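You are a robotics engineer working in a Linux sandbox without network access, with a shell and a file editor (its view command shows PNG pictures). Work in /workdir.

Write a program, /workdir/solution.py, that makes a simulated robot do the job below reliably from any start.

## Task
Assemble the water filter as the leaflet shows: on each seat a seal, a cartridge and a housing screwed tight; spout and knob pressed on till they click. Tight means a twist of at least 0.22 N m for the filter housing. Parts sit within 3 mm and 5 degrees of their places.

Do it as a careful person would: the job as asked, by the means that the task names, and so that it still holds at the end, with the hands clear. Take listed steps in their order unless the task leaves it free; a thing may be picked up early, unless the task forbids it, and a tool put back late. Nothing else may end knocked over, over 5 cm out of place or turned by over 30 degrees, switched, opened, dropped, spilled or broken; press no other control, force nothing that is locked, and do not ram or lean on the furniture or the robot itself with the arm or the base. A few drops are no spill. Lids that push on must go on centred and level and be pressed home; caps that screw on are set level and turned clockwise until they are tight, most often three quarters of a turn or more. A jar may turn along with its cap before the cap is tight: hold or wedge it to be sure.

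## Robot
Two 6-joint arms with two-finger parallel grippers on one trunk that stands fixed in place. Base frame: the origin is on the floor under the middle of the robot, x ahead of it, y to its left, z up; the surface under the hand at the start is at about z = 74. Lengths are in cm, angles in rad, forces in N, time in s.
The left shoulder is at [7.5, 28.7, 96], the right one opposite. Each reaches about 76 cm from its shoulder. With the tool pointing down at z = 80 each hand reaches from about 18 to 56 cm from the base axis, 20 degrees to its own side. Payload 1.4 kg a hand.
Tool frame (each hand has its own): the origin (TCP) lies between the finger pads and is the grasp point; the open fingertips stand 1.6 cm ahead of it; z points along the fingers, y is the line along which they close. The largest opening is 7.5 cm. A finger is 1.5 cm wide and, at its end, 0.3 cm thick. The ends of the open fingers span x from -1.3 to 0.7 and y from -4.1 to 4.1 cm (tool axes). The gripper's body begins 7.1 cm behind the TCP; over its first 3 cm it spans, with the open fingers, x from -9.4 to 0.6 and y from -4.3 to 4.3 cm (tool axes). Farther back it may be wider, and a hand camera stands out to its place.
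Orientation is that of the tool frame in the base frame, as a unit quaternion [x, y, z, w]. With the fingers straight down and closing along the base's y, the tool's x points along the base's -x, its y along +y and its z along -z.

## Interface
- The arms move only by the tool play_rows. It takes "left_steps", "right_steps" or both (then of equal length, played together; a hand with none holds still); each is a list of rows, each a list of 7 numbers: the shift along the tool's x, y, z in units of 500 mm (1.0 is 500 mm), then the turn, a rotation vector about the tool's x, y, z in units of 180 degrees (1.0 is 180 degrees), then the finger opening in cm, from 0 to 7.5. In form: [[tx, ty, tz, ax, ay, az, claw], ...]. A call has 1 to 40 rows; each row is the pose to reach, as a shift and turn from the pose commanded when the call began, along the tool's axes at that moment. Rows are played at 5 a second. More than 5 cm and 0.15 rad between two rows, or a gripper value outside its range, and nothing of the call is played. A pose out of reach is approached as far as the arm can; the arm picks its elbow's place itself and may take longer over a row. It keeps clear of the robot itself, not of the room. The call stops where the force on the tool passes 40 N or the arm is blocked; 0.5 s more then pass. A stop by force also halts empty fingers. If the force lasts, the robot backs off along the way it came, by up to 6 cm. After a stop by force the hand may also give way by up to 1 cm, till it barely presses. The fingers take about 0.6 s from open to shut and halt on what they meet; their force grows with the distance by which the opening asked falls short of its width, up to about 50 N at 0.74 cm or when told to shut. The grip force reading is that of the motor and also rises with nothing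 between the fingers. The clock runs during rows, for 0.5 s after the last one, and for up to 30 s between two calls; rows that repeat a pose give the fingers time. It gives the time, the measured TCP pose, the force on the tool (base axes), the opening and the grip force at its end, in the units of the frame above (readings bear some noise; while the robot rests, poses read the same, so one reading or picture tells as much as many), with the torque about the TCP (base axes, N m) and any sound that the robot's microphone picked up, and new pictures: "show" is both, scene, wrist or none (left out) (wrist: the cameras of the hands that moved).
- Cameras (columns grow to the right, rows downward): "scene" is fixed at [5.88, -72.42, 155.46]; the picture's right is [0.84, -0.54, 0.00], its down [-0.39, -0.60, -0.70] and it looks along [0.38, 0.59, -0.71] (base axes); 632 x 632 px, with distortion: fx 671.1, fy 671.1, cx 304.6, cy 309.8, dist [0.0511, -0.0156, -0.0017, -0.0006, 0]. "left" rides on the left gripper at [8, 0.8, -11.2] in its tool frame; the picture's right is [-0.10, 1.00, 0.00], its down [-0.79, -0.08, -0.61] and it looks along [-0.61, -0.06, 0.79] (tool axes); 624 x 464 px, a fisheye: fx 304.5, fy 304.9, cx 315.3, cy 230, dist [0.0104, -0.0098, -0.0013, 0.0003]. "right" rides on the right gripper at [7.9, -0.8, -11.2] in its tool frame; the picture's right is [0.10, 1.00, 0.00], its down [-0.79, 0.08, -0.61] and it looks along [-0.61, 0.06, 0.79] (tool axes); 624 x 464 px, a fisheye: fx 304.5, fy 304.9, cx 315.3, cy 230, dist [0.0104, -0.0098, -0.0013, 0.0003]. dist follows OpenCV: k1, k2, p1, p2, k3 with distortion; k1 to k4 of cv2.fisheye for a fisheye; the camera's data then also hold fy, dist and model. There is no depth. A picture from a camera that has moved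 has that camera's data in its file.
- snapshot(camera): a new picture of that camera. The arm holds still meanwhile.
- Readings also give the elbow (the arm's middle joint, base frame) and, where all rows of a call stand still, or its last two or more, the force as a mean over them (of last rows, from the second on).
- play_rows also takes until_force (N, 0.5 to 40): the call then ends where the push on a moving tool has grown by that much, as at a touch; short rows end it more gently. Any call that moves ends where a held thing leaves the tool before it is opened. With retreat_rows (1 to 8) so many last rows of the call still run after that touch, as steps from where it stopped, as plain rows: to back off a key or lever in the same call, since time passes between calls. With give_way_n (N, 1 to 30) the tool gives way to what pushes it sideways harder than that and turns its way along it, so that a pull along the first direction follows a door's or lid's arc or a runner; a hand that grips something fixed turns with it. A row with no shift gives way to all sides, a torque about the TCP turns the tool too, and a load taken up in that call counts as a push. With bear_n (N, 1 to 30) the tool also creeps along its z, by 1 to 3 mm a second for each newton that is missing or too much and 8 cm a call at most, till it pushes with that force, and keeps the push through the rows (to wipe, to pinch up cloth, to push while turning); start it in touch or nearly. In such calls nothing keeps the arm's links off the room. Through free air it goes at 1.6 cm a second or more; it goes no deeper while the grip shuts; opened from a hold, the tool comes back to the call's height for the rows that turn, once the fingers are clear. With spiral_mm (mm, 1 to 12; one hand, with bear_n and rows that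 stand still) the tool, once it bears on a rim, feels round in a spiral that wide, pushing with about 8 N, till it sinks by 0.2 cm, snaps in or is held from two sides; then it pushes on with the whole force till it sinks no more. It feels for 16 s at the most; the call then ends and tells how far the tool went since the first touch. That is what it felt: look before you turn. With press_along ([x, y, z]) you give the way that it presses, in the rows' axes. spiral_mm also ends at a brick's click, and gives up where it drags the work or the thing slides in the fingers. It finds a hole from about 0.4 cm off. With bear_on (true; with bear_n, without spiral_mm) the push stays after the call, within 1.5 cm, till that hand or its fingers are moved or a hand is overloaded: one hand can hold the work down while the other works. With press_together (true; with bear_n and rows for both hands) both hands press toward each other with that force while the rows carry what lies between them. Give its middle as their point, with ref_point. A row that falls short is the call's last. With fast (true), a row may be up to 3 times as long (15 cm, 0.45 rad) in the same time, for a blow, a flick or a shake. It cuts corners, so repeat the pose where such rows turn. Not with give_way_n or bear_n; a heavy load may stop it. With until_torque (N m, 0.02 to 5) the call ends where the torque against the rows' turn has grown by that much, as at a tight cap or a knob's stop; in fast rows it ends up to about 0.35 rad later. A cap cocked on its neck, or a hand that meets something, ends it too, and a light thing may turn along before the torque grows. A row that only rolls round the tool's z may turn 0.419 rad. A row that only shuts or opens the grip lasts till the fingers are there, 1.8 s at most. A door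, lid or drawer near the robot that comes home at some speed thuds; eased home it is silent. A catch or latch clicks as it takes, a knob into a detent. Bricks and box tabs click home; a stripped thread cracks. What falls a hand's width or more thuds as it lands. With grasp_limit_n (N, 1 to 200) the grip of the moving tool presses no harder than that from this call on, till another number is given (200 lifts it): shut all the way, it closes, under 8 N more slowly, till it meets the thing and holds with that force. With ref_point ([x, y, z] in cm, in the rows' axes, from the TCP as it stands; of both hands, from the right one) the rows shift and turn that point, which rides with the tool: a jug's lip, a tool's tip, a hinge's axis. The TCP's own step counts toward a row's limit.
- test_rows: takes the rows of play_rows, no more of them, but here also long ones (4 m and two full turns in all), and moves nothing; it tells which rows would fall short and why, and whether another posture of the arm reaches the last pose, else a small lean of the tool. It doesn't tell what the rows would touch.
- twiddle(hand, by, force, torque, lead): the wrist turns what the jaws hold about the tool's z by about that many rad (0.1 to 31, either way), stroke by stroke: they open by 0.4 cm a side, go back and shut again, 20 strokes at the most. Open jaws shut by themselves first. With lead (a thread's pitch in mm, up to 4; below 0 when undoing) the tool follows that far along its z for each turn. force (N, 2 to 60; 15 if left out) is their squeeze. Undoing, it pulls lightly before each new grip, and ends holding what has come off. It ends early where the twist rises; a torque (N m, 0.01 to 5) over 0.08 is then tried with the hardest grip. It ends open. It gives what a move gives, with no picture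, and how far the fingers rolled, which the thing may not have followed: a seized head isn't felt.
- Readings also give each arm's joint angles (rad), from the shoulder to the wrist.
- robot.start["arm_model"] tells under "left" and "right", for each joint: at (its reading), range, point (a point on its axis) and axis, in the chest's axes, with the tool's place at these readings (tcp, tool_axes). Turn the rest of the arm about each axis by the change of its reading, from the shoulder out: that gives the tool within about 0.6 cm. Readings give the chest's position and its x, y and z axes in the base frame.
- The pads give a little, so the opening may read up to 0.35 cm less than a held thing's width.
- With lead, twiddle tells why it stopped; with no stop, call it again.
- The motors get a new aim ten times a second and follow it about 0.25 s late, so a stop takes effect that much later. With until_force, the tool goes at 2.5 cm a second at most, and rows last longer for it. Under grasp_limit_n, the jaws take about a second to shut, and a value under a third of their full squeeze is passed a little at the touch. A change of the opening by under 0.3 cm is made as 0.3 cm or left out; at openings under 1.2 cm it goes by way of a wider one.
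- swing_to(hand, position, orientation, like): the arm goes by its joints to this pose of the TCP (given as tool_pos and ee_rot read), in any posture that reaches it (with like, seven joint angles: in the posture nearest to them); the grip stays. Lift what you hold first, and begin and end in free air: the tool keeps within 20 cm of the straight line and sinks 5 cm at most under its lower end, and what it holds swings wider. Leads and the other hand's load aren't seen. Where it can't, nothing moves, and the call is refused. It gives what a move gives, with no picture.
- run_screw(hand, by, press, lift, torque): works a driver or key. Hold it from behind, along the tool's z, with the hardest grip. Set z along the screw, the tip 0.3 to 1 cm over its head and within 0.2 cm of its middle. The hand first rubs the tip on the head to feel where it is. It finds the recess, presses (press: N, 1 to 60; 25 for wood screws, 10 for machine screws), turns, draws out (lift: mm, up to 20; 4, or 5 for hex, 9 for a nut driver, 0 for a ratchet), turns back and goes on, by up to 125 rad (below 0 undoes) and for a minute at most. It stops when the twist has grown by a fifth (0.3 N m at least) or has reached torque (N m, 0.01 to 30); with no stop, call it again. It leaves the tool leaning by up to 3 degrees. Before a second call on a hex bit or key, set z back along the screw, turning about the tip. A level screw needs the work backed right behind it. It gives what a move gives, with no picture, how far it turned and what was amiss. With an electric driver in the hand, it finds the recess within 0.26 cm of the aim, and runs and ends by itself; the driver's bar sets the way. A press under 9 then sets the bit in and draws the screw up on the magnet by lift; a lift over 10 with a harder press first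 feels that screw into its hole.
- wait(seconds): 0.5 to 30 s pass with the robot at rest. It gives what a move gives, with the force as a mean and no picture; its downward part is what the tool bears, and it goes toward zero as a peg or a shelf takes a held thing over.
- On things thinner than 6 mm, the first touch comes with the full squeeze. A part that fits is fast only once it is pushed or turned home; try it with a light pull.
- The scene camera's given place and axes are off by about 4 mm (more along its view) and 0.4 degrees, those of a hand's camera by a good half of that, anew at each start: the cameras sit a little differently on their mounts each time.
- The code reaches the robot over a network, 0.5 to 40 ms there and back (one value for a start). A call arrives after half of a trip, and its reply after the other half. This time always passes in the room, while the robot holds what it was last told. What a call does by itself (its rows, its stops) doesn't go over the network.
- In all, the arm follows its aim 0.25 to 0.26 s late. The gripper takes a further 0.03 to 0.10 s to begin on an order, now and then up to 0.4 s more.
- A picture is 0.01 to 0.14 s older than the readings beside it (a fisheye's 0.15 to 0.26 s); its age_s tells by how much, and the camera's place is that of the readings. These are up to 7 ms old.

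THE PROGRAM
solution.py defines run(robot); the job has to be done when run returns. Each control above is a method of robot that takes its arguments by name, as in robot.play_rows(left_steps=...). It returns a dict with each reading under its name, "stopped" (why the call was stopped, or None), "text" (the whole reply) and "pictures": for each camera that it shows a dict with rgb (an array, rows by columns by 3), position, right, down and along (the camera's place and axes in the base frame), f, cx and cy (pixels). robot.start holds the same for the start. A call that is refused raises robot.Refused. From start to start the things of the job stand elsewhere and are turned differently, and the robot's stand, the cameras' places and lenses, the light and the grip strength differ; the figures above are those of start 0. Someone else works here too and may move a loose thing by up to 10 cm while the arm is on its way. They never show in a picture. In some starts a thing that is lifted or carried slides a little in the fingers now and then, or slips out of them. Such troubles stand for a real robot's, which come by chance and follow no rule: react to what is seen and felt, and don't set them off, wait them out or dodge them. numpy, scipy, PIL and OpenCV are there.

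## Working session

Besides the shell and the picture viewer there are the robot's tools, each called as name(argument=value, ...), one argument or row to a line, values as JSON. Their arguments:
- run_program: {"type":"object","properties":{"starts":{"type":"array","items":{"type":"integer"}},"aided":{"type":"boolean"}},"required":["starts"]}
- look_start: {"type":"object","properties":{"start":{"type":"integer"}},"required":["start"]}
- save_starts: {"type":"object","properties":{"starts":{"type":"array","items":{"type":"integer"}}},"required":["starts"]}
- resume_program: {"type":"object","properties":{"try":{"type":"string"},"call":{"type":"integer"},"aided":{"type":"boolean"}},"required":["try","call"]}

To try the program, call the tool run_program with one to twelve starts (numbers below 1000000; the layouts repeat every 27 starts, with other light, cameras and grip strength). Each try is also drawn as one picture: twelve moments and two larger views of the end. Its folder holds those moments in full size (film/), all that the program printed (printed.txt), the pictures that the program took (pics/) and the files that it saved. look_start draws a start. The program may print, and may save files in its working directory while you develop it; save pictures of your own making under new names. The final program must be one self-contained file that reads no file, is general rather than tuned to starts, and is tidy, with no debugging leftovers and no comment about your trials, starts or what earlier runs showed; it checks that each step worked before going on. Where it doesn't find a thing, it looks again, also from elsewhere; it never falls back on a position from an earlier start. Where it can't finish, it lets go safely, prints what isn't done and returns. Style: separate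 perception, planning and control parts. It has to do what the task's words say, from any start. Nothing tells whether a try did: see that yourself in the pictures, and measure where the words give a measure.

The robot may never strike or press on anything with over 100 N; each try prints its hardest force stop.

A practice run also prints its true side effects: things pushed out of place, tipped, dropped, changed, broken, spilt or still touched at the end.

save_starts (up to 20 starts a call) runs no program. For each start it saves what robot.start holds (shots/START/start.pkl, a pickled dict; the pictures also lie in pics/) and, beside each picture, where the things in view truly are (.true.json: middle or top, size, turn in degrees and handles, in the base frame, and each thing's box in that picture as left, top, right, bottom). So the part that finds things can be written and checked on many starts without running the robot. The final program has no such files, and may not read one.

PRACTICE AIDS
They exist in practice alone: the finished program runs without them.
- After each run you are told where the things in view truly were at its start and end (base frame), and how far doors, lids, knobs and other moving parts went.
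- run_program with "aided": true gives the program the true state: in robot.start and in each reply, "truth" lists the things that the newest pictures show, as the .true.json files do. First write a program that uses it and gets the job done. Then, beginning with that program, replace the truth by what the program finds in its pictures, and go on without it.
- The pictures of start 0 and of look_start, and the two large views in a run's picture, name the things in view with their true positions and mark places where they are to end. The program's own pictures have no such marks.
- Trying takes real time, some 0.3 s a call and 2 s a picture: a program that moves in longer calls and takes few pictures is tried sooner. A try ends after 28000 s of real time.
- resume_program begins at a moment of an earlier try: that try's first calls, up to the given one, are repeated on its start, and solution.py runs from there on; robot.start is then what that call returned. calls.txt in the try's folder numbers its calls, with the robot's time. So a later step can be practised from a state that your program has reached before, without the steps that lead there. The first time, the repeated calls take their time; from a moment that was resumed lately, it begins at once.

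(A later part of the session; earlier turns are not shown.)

run_program(
  starts=[28,32,34,35,27,29,30,37,41,43,50,53],
  aided=true,
)

```text
start 28: the program ran to its end; ended at 1146 s after 376 calls; force stops 0; side effects: none; picture: runs/030_start28/film.png
truly, at the start (base frame, cm): water filter base middle [53.0, -3.1, 77.3], turned -84.0 degrees; sealing ring middle [35.7, 8.7, 75.8], turned -86.0 degrees; white sediment cartridge middle [44.7, 19.1, 77.8], turned -84.0 degrees; sealing ring middle [36.3, 0.2, 75.8], turned -86.0 degrees; black carbon cartridge middle [61.0, 34.9, 77.8], turned 63.0 degrees; sealing ring middle [36.9, -8.3, 75.8], turned -86.0 degrees; orange mineral cartridge middle [53.2, 35.5, 77.8], turned -62.0 degrees; filter housing middle [38.4, -21.2, 76.8], turned 120.0 degrees; filter housing middle [42.2, -37.0, 76.8], turned -97.0 degrees; filter housing middle [51.6, -41.1, 76.8], turned -91.0 degrees; swivel spout middle [69.2, -17.2, 75.0], turned 9.0 degrees; tap knob middle [42.2, 30.3, 74.9], turned 116.0 degrees; seal rest middle [36.3, 0.2, 74.8], turned -86.0 degrees; spout holder middle [61.5, -34.0, 75.5], turned -90.0 degrees
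truly, at the end (base frame, cm): water filter base middle [53.0, -3.1, 77.3], turned -84.0 degrees; sealing ring middle [52.8, -1.4, 77.8], turned -61.0 degrees; white sediment cartridge middle [51.8, 7.3, 82.9], turned -138.0 degrees; sealing ring middle [51.8, 7.4, 77.8], turned -23.0 degrees; black carbon cartridge middle [52.8, -1.5, 82.9], turned -5.0 degrees; sealing ring middle [53.7, -10.2, 77.8], turned -127.0 degrees; orange mineral cartridge middle [53.8, -10.2, 82.9], turned -67.0 degrees; filter housing middle [51.8, 7.3, 83.1], turned 169.0 degrees; filter housing middle [52.8, -1.4, 83.1], turned 166.0 degrees; filter housing middle [53.8, -10.2, 83.1], turned 159.0 degrees; swivel spout middle [52.9, -12.9, 78.4], turned 93.0 degrees; tap knob middle [51.6, -17.9, 79.2], turned 173.0 degrees; spout holder middle [61.5, -34.0, 75.5], turned -90.0 degrees
housing on seat 2, attempt 1: a move was refused: row 1 steps farther than a row can; nothing moved
housing on seat 1, attempt 1: a move was refused: row 1 steps farther than a row can; nothing moved
spout, attempt 1: the spout has left its site
spout, attempt 2: no spout was found within reach
spout, attempt 3: no spout was found within reach
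spout, attempt 4: no spout was found within reach
spout, attempt 5: no spout was found within reach
spout, attempt 6: no spout was found within reach
spout, attempt 7: no spout was found within reach
Not done: spout

start 32: the program ran to its end; ended at 1549 s after 510 calls; force stops 0; side effects: none; picture: runs/030_start32/film.png
truly, at the start (base frame, cm): water filter base middle [58.0, 1.0, 77.3], turned -90.0 degrees; sealing ring middle [47.0, 6.4, 75.8], turned -89.0 degrees; white sediment cartridge middle [69.3, 21.6, 77.8], turned 73.0 degrees; sealing ring middle [47.1, -2.1, 75.8], turned -89.0 degrees; black carbon cartridge middle [49.7, 24.5, 77.8], turned 64.0 degrees; sealing ring middle [47.3, -10.6, 75.8], turned -89.0 degrees; orange mineral cartridge middle [42.4, 24.0, 77.8], turned 6.0 degrees; filter housing middle [39.6, -28.2, 76.8], turned 153.0 degrees; filter housing middle [54.8, -26.4, 76.8], turned -50.0 degrees; filter housing middle [71.1, -9.4, 76.8], turned -14.0 degrees; swivel spout middle [50.5, -43.4, 75.0], turned -112.0 degrees; tap knob middle [48.4, 37.8, 74.9], turned 26.0 degrees; seal rest middle [47.1, -2.1, 74.8], turned -89.0 degrees
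truly, at the end (base frame, cm): water filter base middle [57.8, 0.9, 77.3], turned -91.0 degrees; sealing ring middle [58.0, 11.4, 77.8], turned -127.0 degrees; white sediment cartridge middle [58.0, 11.4, 82.9], turned -1.0 degrees; sealing ring middle [57.9, 2.6, 77.8], turned -49.0 degrees; black carbon cartridge middle [57.9, 2.6, 82.9], turned -43.0 degrees; sealing ring middle [57.7, -6.2, 77.8], turned -179.0 degrees; orange mineral cartridge middle [57.8, -6.2, 82.9], turned -29.0 degrees; filter housing middle [57.8, 2.6, 83.1], turned -167.0 degrees; filter housing middle [57.7, -6.2, 83.1], turned 157.0 degrees; filter housing middle [57.9, 11.4, 83.1], turned 179.0 degrees; swivel spout middle [59.9, -16.1, 86.2], turned -88.0 degrees; tap knob middle [54.6, -13.5, 79.2], turned -24.0 degrees
housing on seat 2, attempt 1: a move was refused: row 1 steps farther than a row can; nothing moved
housing on seat 2, attempt 2: a move was refused: row 1 steps farther than a row can; nothing moved
housing on seat 1, attempt 1: a move was refused: row 1 steps farther than a row can; nothing moved
housing on seat 3, attempt 1: a move was refused: row 1 steps farther than a row can; nothing moved
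spout, attempt 1: the spout does not go on
spout, attempt 2: the spout does not go on
spout, attempt 3: the right arm stopped: stopped in row 5 (right hand): the held thing left the tool; the commanded pose is now the measured one
The water filter is assembled.

start 34: the program ran to its end; ended at 866 s after 279 calls; force stops 1, the hardest at 40 N; side effects: none; picture: runs/030_start34/film.png
truly, at the start (base frame, cm): water filter base middle [55.8, 12.8, 77.3], turned -89.0 degrees; sealing ring middle [36.7, 13.0, 75.8], turned -90.0 degrees; white sediment cartridge middle [72.8, 8.0, 77.8], turned -124.0 degrees; sealing ring middle [36.7, 4.5, 75.8], turned -90.0 degrees; black carbon cartridge middle [60.0, 36.8, 77.8], turned 25.0 degrees; sealing ring middle [36.8, -4.0, 75.8], turned -90.0 degrees; orange mineral cartridge middle [33.1, 33.8, 77.8], turned 147.0 degrees; filter housing middle [49.3, -30.9, 76.8], turned -68.0 degrees; filter housing middle [37.1, -17.3, 76.8], turned 46.0 degrees; filter housing middle [50.0, -18.9, 76.8], turned 5.0 degrees; swivel spout middle [62.9, -17.9, 75.8], turned 152.0 degrees; tap knob middle [72.6, 18.0, 74.9], turned 51.0 degrees; seal rest middle [36.7, 4.5, 74.8], turned -90.0 degrees
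truly, at the end (base frame, cm): water filter base middle [55.8, 12.8, 77.3], turned -89.0 degrees; sealing ring middle [55.9, 5.7, 77.8], turned 16.0 degrees; white sediment cartridge middle [72.8, 8.0, 77.8], turned -124.0 degrees; sealing ring middle [55.7, 23.3, 77.8], turned -2.0 degrees; black carbon cartridge middle [55.8, 14.5, 82.9], turned -61.0 degrees; sealing ring middle [55.8, 14.5, 77.8], turned -165.0 degrees; orange mineral cartridge middle [55.8, 5.7, 82.9], turned 70.0 degrees; filter housing middle [55.7, 14.5, 83.1], turned -159.0 degrees; filter housing middle [55.8, 5.7, 83.1], turned 168.0 degrees; filter housing middle [50.0, -18.9, 76.8], turned 5.0 degrees; swivel spout middle [58.4, -4.2, 86.2], turned -83.0 degrees; tap knob middle [72.6, 18.0, 74.9], turned 51.0 degrees
white cartridge, attempt 1: no white cartridge was found within reach
white cartridge, attempt 2: no white cartridge was found within reach
white cartridge, attempt 3: no white cartridge was found within reach
white cartridge, attempt 4: no white cartridge was found within reach
white cartridge, attempt 5: no white cartridge was found within reach
white cartridge, attempt 6: no white cartridge was found within reach
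white cartridge, attempt 7: no white cartridge was found within reach
black cartridge, attempt 1: the black cartridge is not where it was
housing on seat 2, attempt 1: the right arm stopped: stopped in row 13 (right hand): the force on the tool passed its limit at 40 N (the readings are from after the stop); the commanded pose is now the measured one
knob, attempt 1: no knob was found within reach
knob, attempt 2: no knob was found within reach
knob, attempt 3: no knob was found within reach
knob, attempt 4: no knob was found within reach
knob, attempt 5: no knob was found within reach
knob, attempt 6: no knob was found within reach
knob, attempt 7: no knob was found within reach
spout, attempt 1: the right hand missed its grip
Not done: white cartridge, housing on seat 1, knob

start 35: the program ran to its end; ended at 1206 s after 397 calls; force stops 0; side effects: none; picture: runs/030_start35/film.png
truly, at the start (base frame, cm): water filter base middle [60.9, -1.4, 77.3], turned 86.0 degrees; sealing ring middle [44.6, 5.0, 75.8], turned -98.0 degrees; white sediment cartridge middle [63.8, 32.4, 77.8], turned -100.0 degrees; sealing ring middle [43.4, -3.4, 75.8], turned -98.0 degrees; black carbon cartridge middle [68.8, 24.2, 77.8], turned 56.0 degrees; sealing ring middle [42.0, -11.5, 75.8], turned -98.0 degrees; orange mineral cartridge middle [48.5, 28.1, 77.8], turned 30.0 degrees; filter housing middle [77.2, -15.7, 76.8], turned 170.0 degrees; filter housing middle [44.2, -49.1, 76.8], turned 135.0 degrees; filter housing middle [48.0, -39.4, 76.8], turned 156.0 degrees; swivel spout middle [43.6, -21.9, 75.9], turned 167.0 degrees; tap knob middle [55.7, 25.3, 74.9], turned -71.0 degrees; seal rest middle [43.4, -3.4, 74.8], turned -98.0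 degrees; spout holder middle [66.5, -34.0, 75.5], turned -90.0 degrees
truly, at the end (base frame, cm): water filter base middle [60.9, -1.4, 77.3], turned 86.0 degrees; sealing ring middle [61.4, 5.6, 77.8], turned -119.0 degrees; white sediment cartridge middle [60.3, -12.0, 82.9], turned 165.0 degrees; sealing ring middle [60.9, -3.1, 77.8], turned 168.0 degrees; black carbon cartridge middle [60.8, -3.1, 82.9], turned 36.0 degrees; sealing ring middle [60.1, -11.9, 77.8], turned -120.0 degrees; orange mineral cartridge middle [61.5, 5.7, 82.9], turned 113.0 degrees; filter housing middle [61.4, 5.6, 83.1], turned 11.0 degrees; filter housing middle [43.8, -48.8, 76.7], turned 135.0 degrees; filter housing middle [60.2, -11.9, 83.1], turned 166.0 degrees; swivel spout middle [59.7, 15.7, 86.2], turned 90.0 degrees; tap knob middle [64.9, 12.8, 79.2], turned -83.0 degrees
seal on seat 2, attempt 1: the seal sits badly
seal on seat 2, attempt 2: no seal was found within reach
seal on seat 2, attempt 3: no seal was found within reach
seal on seat 2, attempt 4: no seal was found within reach
seal on seat 2, attempt 5: no seal was found within reach
seal on seat 2, attempt 6: no seal was found within reach
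seal on seat 2, attempt 7: no seal was found within reach
housing on seat 3, attempt 1: a move was refused: row 1 steps farther than a row can; nothing moved
housing on seat 1, attempt 1: a move was refused: row 1 steps farther than a row can; nothing moved
spout, attempt 1: something is in the way of the right hand
spout, attempt 2: something is in the way of the right hand
spout, attempt 3: something is in the way of the right hand
Not done: seal on seat 2, housing on seat 2

start 27: the program ran to its end; ended at 1210 s after 404 calls; force stops 0; side effects: none; picture: runs/030_start27/film.png
truly, at the start (base frame, cm): water filter base middle [53.6, -3.9, 77.3], turned -63.0 degrees; sealing ring middle [35.1, 5.6, 75.8], turned -92.0 degrees; white sediment cartridge middle [36.3, 21.7, 77.8], turned -13.0 degrees; sealing ring middle [34.8, -2.9, 75.8], turned -92.0 degrees; black carbon cartridge middle [50.8, 36.6, 77.8], turned 81.0 degrees; sealing ring middle [34.6, -11.4, 75.8], turned -92.0 degrees; orange mineral cartridge middle [43.4, 20.6, 77.8], turned -92.0 degrees; filter housing middle [51.6, -48.8, 76.8], turned 174.0 degrees; filter housing middle [45.9, -31.9, 76.8], turned 14.0 degrees; filter housing middle [29.7, -31.3, 76.8], turned 111.0 degrees; swivel spout middle [39.9, -38.3, 75.0], turned 71.0 degrees; tap knob middle [29.9, 12.9, 74.9], turned 84.0 degrees; seal rest middle [34.8, -2.9, 74.8], turned -92.0 degrees; spout holder middle [56.5, -34.0, 75.5], turned -90.0 degrees
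truly, at the end (base frame, cm): water filter base middle [53.4, -3.8, 77.3], turned -63.0 degrees; sealing ring middle [48.7, 5.5, 77.8], turned -112.0 degrees; white sediment cartridge middle [48.7, 5.6, 82.9], turned -77.0 degrees; sealing ring middle [52.6, -2.3, 77.8], turned -49.0 degrees; black carbon cartridge middle [52.7, -2.3, 82.9], turned 85.0 degrees; sealing ring middle [56.6, -10.0, 77.8], turned -77.0 degrees; orange mineral cartridge middle [56.6, -10.1, 82.9], turned -158.0 degrees; filter housing middle [48.7, 5.6, 83.1], turned -45.0 degrees; filter housing middle [56.6, -10.1, 83.1], turned -149.0 degrees; filter housing middle [52.6, -2.3, 83.1], turned -178.0 degrees; swivel spout middle [63.0, -18.0, 86.2], turned -63.0 degrees; tap knob middle [57.2, -18.1, 79.2], turned 101.0 degrees; spout holder middle [56.5, -34.0, 75.5], turned -90.0 degrees
housing on seat 2, attempt 1: a move was refused: row 1 steps farther than a row can; nothing moved
housing on seat 1, attempt 1: a move was refused: row 1 steps farther than a row can; nothing moved
housing on seat 1, attempt 2: a move was refused: row 1 steps farther than a row can; nothing moved
knob, attempt 1: the knob does not go on
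The water filter is assembled.

start 29: the program ran to its end; ended at 954 s after 293 calls; force stops 0; side effects: wf spout is still touched; picture: runs/030_start29/film.png
truly, at the start (base frame, cm): water filter base middle [43.6, -2.8, 77.3], turned -90.0 degrees; sealing ring middle [32.6, 11.0, 75.8], turned -95.0 degrees; white sediment cartridge middle [44.6, 21.3, 77.8], turned 50.0 degrees; sealing ring middle [31.9, 2.5, 75.8], turned -95.0 degrees; black carbon cartridge middle [40.2, 32.5, 77.8], turned 33.0 degrees; sealing ring middle [31.2, -6.0, 75.8], turned -95.0 degrees; orange mineral cartridge middle [45.5, 42.3, 77.8], turned -100.0 degrees; filter housing middle [35.1, -31.0, 76.8], turned -91.0 degrees; filter housing middle [25.4, -22.3, 76.8], turned 103.0 degrees; filter housing middle [61.5, -34.0, 76.8], turned 68.0 degrees; swivel spout middle [62.0, -10.0, 75.5], turned 69.0 degrees; tap knob middle [62.0, 2.2, 74.9], turned -19.0 degrees; seal rest middle [31.9, 2.5, 74.8], turned -95.0 degrees; spout holder middle [51.5, -34.0, 75.5], turned -90.0 degrees
truly, at the end (base frame, cm): water filter base middle [43.6, -2.8, 77.3], turned -90.0 degrees; sealing ring middle [43.7, 7.7, 77.8], turned -4.0 degrees; white sediment cartridge middle [43.6, 7.6, 82.9], turned 37.0 degrees; sealing ring middle [43.5, -9.9, 77.8], turned -63.0 degrees; black carbon cartridge middle [43.6, -1.1, 82.9], turned -72.0 degrees; sealing ring middle [43.7, -1.1, 77.8], turned -178.0 degrees; orange mineral cartridge middle [43.6, -9.9, 82.9], turned 168.0 degrees; filter housing middle [43.6, -1.1, 83.1], turned 154.0 degrees; filter housing middle [43.6, 7.7, 83.1], turned 141.0 degrees; filter housing middle [43.5, -9.9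, 83.1], turned 158.0 degrees; swivel spout middle [23.2, -42.4, 99.1], turned 85.0 degrees; tap knob middle [42.4, -16.8, 79.2], turned -43.0 degrees; spout holder middle [51.5, -34.0, 75.5], turned -90.0 degrees
housing on seat 1, attempt 1: the right arm stopped: out of reach
housing on seat 1, attempt 2: the right arm stopped: out of reach
knob, attempt 1: the knob has left its site
knob, attempt 2: no knob was found within reach
knob, attempt 3: no knob was found within reach
knob, attempt 4: no knob was found within reach
knob, attempt 5: no knob was found within reach
knob, attempt 6: no knob was found within reach
knob, attempt 7: no knob was found within reach
spout, attempt 1: there is no room for the hand
spout, attempt 2: there is no place to leave the spout
spout, attempt 3: there is no place to leave the spout
spout, attempt 4: there is no place to leave the spout
spout, attempt 5: there is no place to leave the spout
spout, attempt 6: there is no place to leave the spout
spout, attempt 7: there is no place to leave the spout
setting a part aside: there is no place to leave the spout
setting a part aside: there is no place to leave the spout
setting a part aside: there is no place to leave the spout
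Not done: knob, spout

start 30: the program ran to its end; ended at 1933 s after 625 calls; force stops 0; side effects: none; picture: runs/030_start30/film.png
truly, at the start (base frame, cm): water filter base middle [65.3, -1.1, 77.3], turned 98.0 degrees; sealing ring middle [43.8, 9.1, 75.8], turned -97.0 degrees; white sediment cartridge middle [54.1, 40.6, 77.8], turned -91.0 degrees; sealing ring middle [42.7, 0.7, 75.8], turned -97.0 degrees; black carbon cartridge middle [40.0, 29.4, 77.8], turned -156.0 degrees; sealing ring middle [41.5, -7.6, 75.8], turned -98.0 degrees; orange mineral cartridge middle [55.9, 20.9, 77.8], turned 89.0 degrees; filter housing middle [45.0, -42.9, 76.8], turned -176.0 degrees; filter housing middle [34.5, -29.7, 76.8], turned 36.0 degrees; filter housing middle [37.8, -17.1, 76.8], turned 3.0 degrees; swivel spout middle [49.2, -17.1, 75.0], turned 2.0 degrees; tap knob middle [59.0, 27.4, 74.9], turned -7.0 degrees; seal rest middle [42.7, 0.7, 74.8], turned -97.0 degrees; spout holder middle [61.5, -29.0, 75.5], turned -90.0 degrees
truly, at the end (base frame, cm): water filter base middle [65.1, -1.2, 77.3], turned 97.0 degrees; sealing ring middle [65.3, -2.9, 77.8], turned -178.0 degrees; white sediment cartridge middle [66.5, -11.5, 82.9], turned -117.0 degrees; sealing ring middle [64.3, 5.8, 77.8], turned -32.0 degrees; black carbon cartridge middle [65.3, -2.9, 82.9], turned 158.0 degrees; sealing ring middle [66.4, -11.5, 77.8], turned -67.0 degrees; orange mineral cartridge middle [64.3, 5.9, 82.9], turned 25.0 degrees; filter housing middle [66.4, -11.6, 83.1], turned 175.0 degrees; filter housing middle [65.3, -2.9, 83.1], turned 146.0 degrees; filter housing middle [64.2, 5.9, 83.1], turned 149.0 degrees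; swivel spout middle [71.9, 17.4, 78.1], turned -35.0 degrees; tap knob middle [74.9, 13.2, 75.4], turned 162.0 degrees; spout holder middle [61.5, -29.0, 75.5], turned -90.0 degrees
knob, attempt 1: the knob is not to be seen on its site
knob, attempt 2: the knob is not to be seen on its site
knob, attempt 3: the knob is not to be seen on its site
knob, attempt 4: the knob is not to be seen on its site
knob, attempt 5: the knob is not to be seen on its site
knob, attempt 6: the knob is not to be seen on its site
knob, attempt 7: the knob is not to be seen on its site
spout, attempt 1: the spout does not go on
spout, attempt 2: the spout has left its site
spout, attempt 3: no spout was found within reach
spout, attempt 4: no spout was found within reach
spout, attempt 5: no spout was found within reach
spout, attempt 6: no spout was found within reach
spout, attempt 7: no spout was found within reach
Not done: knob, spout

start 37: the program ran to its end; ended at 1113 s after 379 calls; force stops 0; side effects: wf spout is still touched; picture: runs/030_start37/film.png
truly, at the start (base frame, cm): water filter base middle [53.0, 3.8, 77.3], turned -82.0 degrees; sealing ring middle [38.2, 13.9, 75.8], turned -85.0 degrees; white sediment cartridge middle [66.6, 11.0, 77.8], turned -32.0 degrees; sealing ring middle [38.9, 5.4, 75.8], turned -85.0 degrees; black carbon cartridge middle [66.0, 28.3, 77.8], turned 111.0 degrees; sealing ring middle [39.6, -3.0, 75.8], turned -85.0 degrees; orange mineral cartridge middle [34.9, 23.7, 77.8], turned -1.0 degrees; filter housing middle [49.7, -24.4, 76.8], turned 89.0 degrees; filter housing middle [35.6, -30.9, 76.8], turned -3.0 degrees; filter housing middle [57.8, -30.3, 76.8], turned -88.0 degrees;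 swivel spout middle [72.9, -21.2, 75.2], turned -22.0 degrees; tap knob middle [50.6, 33.7, 74.9], turned -164.0 degrees; seal rest middle [38.9, 5.4, 74.8], turned -85.0 degrees; spout holder middle [67.2, -20.2, 75.5], turned -91.0 degrees
truly, at the end (base frame, cm): water filter base middle [52.1, 3.4, 77.3], turned -86.0 degrees; sealing ring middle [52.6, -3.6, 77.8], turned -160.0 degrees; white sediment cartridge middle [51.4, 13.9, 82.9], turned -109.0 degrees; sealing ring middle [51.5, 13.9, 77.8], turned 12.0 degrees; black carbon cartridge middle [52.0, 5.1, 82.9], turned 33.0 degrees; sealing ring middle [52.0, 5.1, 77.8], turned -42.0 degrees; orange mineral cartridge middle [52.6, -3.7, 82.9], turned -16.0 degrees; filter housing middle [51.4, 13.9, 83.1], turned 174.0 degrees; filter housing middle [52.6, -3.7, 83.1], turned 176.0 degrees; filter housing middle [52.0, 5.1, 83.1], turned 127.0 degrees; swivel spout middle [25.1, -47.3, 94.4], turned -115.0 degrees; tap knob middle [50.1, -11.3, 79.2], turned -150.0 degrees
bringing a part forward: a pose is beyond the right arm's reach
housing on seat 3, attempt 1: a move was refused: row 1 steps farther than a row can; nothing moved
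housing on seat 3, attempt 2: a move was refused: row 1 steps farther than a row can; nothing moved
housing on seat 3, attempt 3: a move was refused: row 1 steps farther than a row can; nothing moved
housing on seat 3, attempt 4: a move was refused: row 1 steps farther than a row can; nothing moved
housing on seat 3, attempt 5: a move was refused: row 1 steps farther than a row can; nothing moved
spout, attempt 1: a pose is beyond the right arm's reach
spout, attempt 2: there is no place to leave the spout
spout, attempt 3: there is no place to leave the spout
spout, attempt 4: there is no place to leave the spout
spout, attempt 5: there is no place to leave the spout
spout, attempt 6: there is no place to leave the spout
spout, attempt 7: there is no place to leave the spout
setting a part aside: there is no place to leave the spout
setting a part aside: there is no place to leave the spout
setting a part aside: there is no place to leave the spout
Not done: spout

start 41: the program ran to its end; ended at 1220 s after 377 calls; force stops 0; side effects: none; picture: runs/030_start41/film.png
truly, at the start (base frame, cm): water filter base middle [41.2, 0.6, 77.3], turned -91.0 degrees; sealing ring middle [28.3, 18.1, 75.8], turned -94.0 degrees; white sediment cartridge middle [56.9, 20.3, 77.8], turned 170.0 degrees; sealing ring middle [27.7, 9.6, 75.8], turned -94.0 degrees; black carbon cartridge middle [45.0, 33.9, 77.8], turned 23.0 degrees; sealing ring middle [27.0, 1.1, 75.8], turned -94.0 degrees; orange mineral cartridge middle [54.5, 10.8, 77.8], turned -7.0 degrees; filter housing middle [37.9, -24.8, 76.8], turned 175.0 degrees; filter housing middle [26.6, -33.4, 76.8], turned -89.0 degrees; filter housing middle [55.6, -10.3, 76.8],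 turned 22.0 degrees; swivel spout middle [37.1, -40.5, 75.0], turned 178.0 degrees; tap knob middle [37.3, 50.2, 74.9], turned 88.0 degrees; seal rest middle [27.7, 9.6, 74.8], turned -94.0 degrees; spout holder middle [51.5, -29.0, 75.5], turned -90.0 degrees
truly, at the end (base frame, cm): water filter base middle [41.2, 0.6, 77.3], turned -91.0 degrees; sealing ring middle [41.4, 11.0, 77.8], turned -89.0 degrees; white sediment cartridge middle [41.4, 11.0, 82.9], turned 114.0 degrees; sealing ring middle [41.2, -6.5, 77.8], turned -33.0 degrees; black carbon cartridge middle [41.3, 2.2, 82.9], turned -2.0 degrees; sealing ring middle [41.3, 2.2, 77.8], turned -110.0 degrees; orange mineral cartridge middle [41.2, -6.6, 82.9], turned -89.0 degrees; filter housing middle [41.4, 11.1, 83.1], turned 72.0 degrees; filter housing middle [41.3, 2.3, 83.1], turned 154.0 degrees; filter housing middle [41.1, -6.5, 83.1], turned 160.0 degrees; swivel spout middle [43.3, -16.5, 86.2], turned -88.0 degrees; tap knob middle [38.0, -13.9, 79.2], turned 138.0 degrees; spout holder middle [51.5, -29.0, 75.5], turned -90.0 degrees; seal rest middle [27.5, 9.6, 74.8], turned -95.0 degrees
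seal on seat 2, attempt 1: the left hand missed its grip
white cartridge, attempt 1: the white cartridge is not where it was
white cartridge, attempt 2: the white cartridge is not where it was
white cartridge, attempt 3: the white cartridge is not where it was
The water filter is assembled.

start 43: the program ran to its end; ended at 1133 s after 361 calls; force stops 0; side effects: none; picture: runs/030_start43/film.png
truly, at the start (base frame, cm): water filter base middle [46.2, 7.2, 77.3], turned -89.0 degrees; sealing ring middle [30.7, 9.7, 75.8], turned -88.0 degrees; white sediment cartridge middle [35.7, 21.1, 77.8], turned -113.0 degrees; sealing ring middle [30.9, 1.2, 75.8], turned -88.0 degrees; black carbon cartridge middle [33.8, 44.4, 77.8], turned -123.0 degrees; sealing ring middle [31.2, -7.3, 75.8], turned -88.0 degrees; orange mineral cartridge middle [61.4, 20.9, 77.8], turned -153.0 degrees; filter housing middle [40.3, -31.4, 76.8], turned 101.0 degrees; filter housing middle [29.5, -22.6, 76.8], turned 35.0 degrees; filter housing middle [42.9, -17.6, 76.8], turned -24.0 degrees; swivel spout middle [59.8, -24.3, 75.2], turned -132.0 degrees; tap knob middle [36.1, 28.6, 74.9], turned 87.0 degrees; seal rest middle [30.9, 1.2, 74.8], turned -88.0 degrees; spout holder middle [59.6, -17.9, 75.5], turned -105.0 degrees
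truly, at the end (base frame, cm): water filter base middle [46.2, 7.3, 77.3], turned -89.0 degrees; sealing ring middle [46.2, 0.2, 77.8], turned -25.0 degrees; white sediment cartridge middle [46.0, 17.7, 82.9], turned 38.0 degrees; sealing ring middle [46.0, 17.8, 77.8], turned -14.0 degrees; black carbon cartridge middle [46.2, 9.0, 82.9], turned 152.0 degrees; sealing ring middle [46.1, 9.0, 77.8], turned -27.0 degrees; orange mineral cartridge middle [46.4, 0.1, 82.9], turned 122.0 degrees; filter housing middle [46.1, 9.0, 83.1], turned -169.0 degrees; filter housing middle [46.0, 17.8, 83.1], turned -169.0 degrees; filter housing middle [46.3, 0.2, 83.1], turned 166.0 degrees; swivel spout middle [48.9, -9.7, 86.2], turned -83.0 degrees; tap knob middle [43.4, -7.3, 79.2], turned 69.0 degrees
white cartridge, attempt 1: the white cartridge is not where it was
housing on seat 2, attempt 1: the housing sits badly
The water filter is assembled.

start 50: the program ran to its end; ended at 1143 s after 375 calls; force stops 0; side effects: none; picture: runs/030_start50/film.png
truly, at the start (base frame, cm): water filter base middle [58.5, -4.3, 77.3], turned 89.0 degrees; sealing ring middle [44.3, 0.7, 75.8], turned -99.0 degrees; white sediment cartridge middle [44.9, 19.4, 77.8], turned 105.0 degrees; sealing ring middle [43.0, -7.7, 75.8], turned -99.0 degrees; black carbon cartridge middle [51.8, 30.5, 77.8], turned -32.0 degrees; sealing ring middle [41.7, -16.1, 75.8], turned -99.0 degrees; orange mineral cartridge middle [67.7, 20.1, 77.8], turned -75.0 degrees; filter housing middle [66.5, -34.0, 76.8], turned -7.0 degrees; filter housing middle [42.4, -33.0, 76.8], turned 66.0 degrees; filter housing middle [29.7, -17.9, 76.8], turned -11.0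 degrees; swivel spout middle [46.3, -48.3, 75.0], turned 43.0 degrees; tap knob middle [48.1, 12.8, 74.9], turned 68.0 degrees; seal rest middle [43.0, -7.7, 74.8], turned -99.0 degrees; spout holder middle [55.7, -34.0, 75.5], turned -82.0 degrees
truly, at the end (base frame, cm): water filter base middle [58.0, -3.8, 77.3], turned 90.0 degrees; sealing ring middle [58.0, -14.3, 77.8], turned -155.0 degrees; white sediment cartridge middle [57.9, -14.4, 82.9], turned 19.0 degrees; sealing ring middle [58.1, 3.3, 77.8], turned -13.0 degrees; black carbon cartridge middle [58.0, -5.6, 82.9], turned -140.0 degrees; sealing ring middle [58.0, -5.5, 77.8], turned 160.0 degrees; orange mineral cartridge middle [58.1, 3.2, 82.9], turned -118.0 degrees; filter housing middle [58.0, -14.3, 83.1], turned 161.0 degrees; filter housing middle [58.1, 3.3, 83.1], turned 152.0 degrees; filter housing middle [58.0, -5.5, 83.1], turned 142.0 degrees; swivel spout middle [55.9, 13.2, 86.2], turned 90.0 degrees; tap knob middle [61.1, 10.6, 79.2], turned 10.0 degrees; spout holder middle [55.7, -34.0, 75.5], turned -82.0 degrees
housing on seat 3, attempt 1: a move was refused: row 1 steps farther than a row can; nothing moved
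spout, attempt 1: the spout has moved
spout, attempt 2: the spout has moved
spout, attempt 3: the spout has moved
The water filter is assembled.

start 53: the program ran to its end; ended at 985 s after 290 calls; force stops 0; side effects: wf spout is still touched; picture: runs/030_start53/film.png
truly, at the start (base frame, cm): water filter base middle [43.0, 6.0, 77.3], turned -90.0 degrees; sealing ring middle [30.0, 12.0, 75.8], turned -97.0 degrees; white sediment cartridge middle [36.2, 37.8, 77.8], turned 153.0 degrees; sealing ring middle [29.0, 3.5, 75.8], turned -97.0 degrees; black carbon cartridge middle [54.1, 6.3, 77.8], turned -126.0 degrees; sealing ring middle [28.0, -4.9, 75.8], turned -97.0 degrees; orange mineral cartridge middle [58.1, 25.1, 77.8], turned 101.0 degrees; filter housing middle [34.1, -19.1, 76.8], turned 164.0 degrees; filter housing middle [55.1, -12.3, 76.8], turned -116.0 degrees; filter housing middle [31.2, -31.0, 76.8], turned -151.0 degrees; swivel spout middle [52.3, -25.0, 75.4], turned -170.0 degrees; tap knob middle [34.6, 28.8, 74.9], turned -85.0 degrees; seal rest middle [29.0, 3.5, 74.8], turned -97.0 degrees; spout holder middle [48.6, -26.5, 75.5], turned -97.0 degrees
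truly, at the end (base frame, cm): water filter base middle [43.0, 6.0, 77.3], turned -90.0 degrees; sealing ring middle [43.1, 7.7, 77.8], turned -127.0 degrees; white sediment cartridge middle [43.0, 16.6, 82.9], turned 83.0 degrees; sealing ring middle [43.0, 16.6, 77.8], turned 54.0 degrees; black carbon cartridge middle [42.9, 7.7, 82.9], turned 157.0 degrees; sealing ring middle [43.0, -1.0, 77.8], turned -114.0 degrees; orange mineral cartridge middle [42.9, -1.1, 82.9], turned 5.0 degrees; filter housing middle [43.0, 16.5, 83.1], turned 83.0 degrees; filter housing middle [43.0, 7.7, 83.1], turned 166.0 degrees; filter housing middle [43.0, -1.1, 83.1], turned 168.0 degrees; swivel spout middle [24.7, -51.7, 97.9], turned 137.0 degrees; tap knob middle [39.9, -8.5, 79.2], turned -167.0 degrees; spout holder middle [48.6, -26.2, 75.5], turned -97.0 degrees
spout, attempt 1: a pose is beyond the right arm's reach
spout, attempt 2: there is no place to leave the spout
spout, attempt 3: there is no place to leave the spout
spout, attempt 4: there is no place to leave the spout
spout, attempt 5: there is no place to leave the spout
spout, attempt 6: there is no place to leave the spout
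spout, attempt 7: there is no place to leave the spout
setting a part aside: there is no place to leave the spout
setting a part aside: there is no place to leave the spout
setting a part aside: there is no place to leave the spout
Not done: spout
```

```bash
cd /workdir && ls && wc -l src/* && ls runs | tail -15 && cat build.sh sec.sh
```

```text
allfake.sh
build.sh
dev
kin0.py
mont.py
percepts.pkl
pics
runs
sec.sh
shots
show.sh
solution.py
src
src_027
start0
truth.py
v
xb.sh
   141 src/a_geometry.py
   137 src/b_arm.py
   200 src/c1_parts.py
   307 src/c2_kinds.py
   208 src/d1_vision.py
   298 src/d2_find.py
    82 src/d3_follow.py
   244 src/e_plan.py
   182 src/f_paths.py
   251 src/h_control.py
   274 src/i_skills.py
   150 src/j_task.py
  2474 total
027_start21
028_start18
029_start1
030_start27
030_start28
030_start29
030_start30
030_start32
030_start34
030_start35
030_start37
030_start41
030_start43
030_start50
030_start53
# sh build.sh [dev [RUN CALL [PARTS]]]: concatenates the sources; "dev" appends the recorder
cat src/*.py > solution.py
if [ "$1" = dev ]; then cat dev/wrap.py >> solution.py; fi
if [ -n "$2" ]; then echo "RESUME = ('$2', $3)" >> solution.py; fi
if [ -n "$4" ]; then echo "PARTS = $4" >> solution.py; fi
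python3 -c "compile(open('solution.py').read(),'solution.py','exec')"; wc solution.py
# sec.sh RUN FROM TO [width]: lines of a log between two call numbers
awk -v a=$2 -v b=$3 '$1>=a && $1<=b' runs/$1/out.txt | sed -E 's/ +/ /g' | cut -c1-${4:-160}
```

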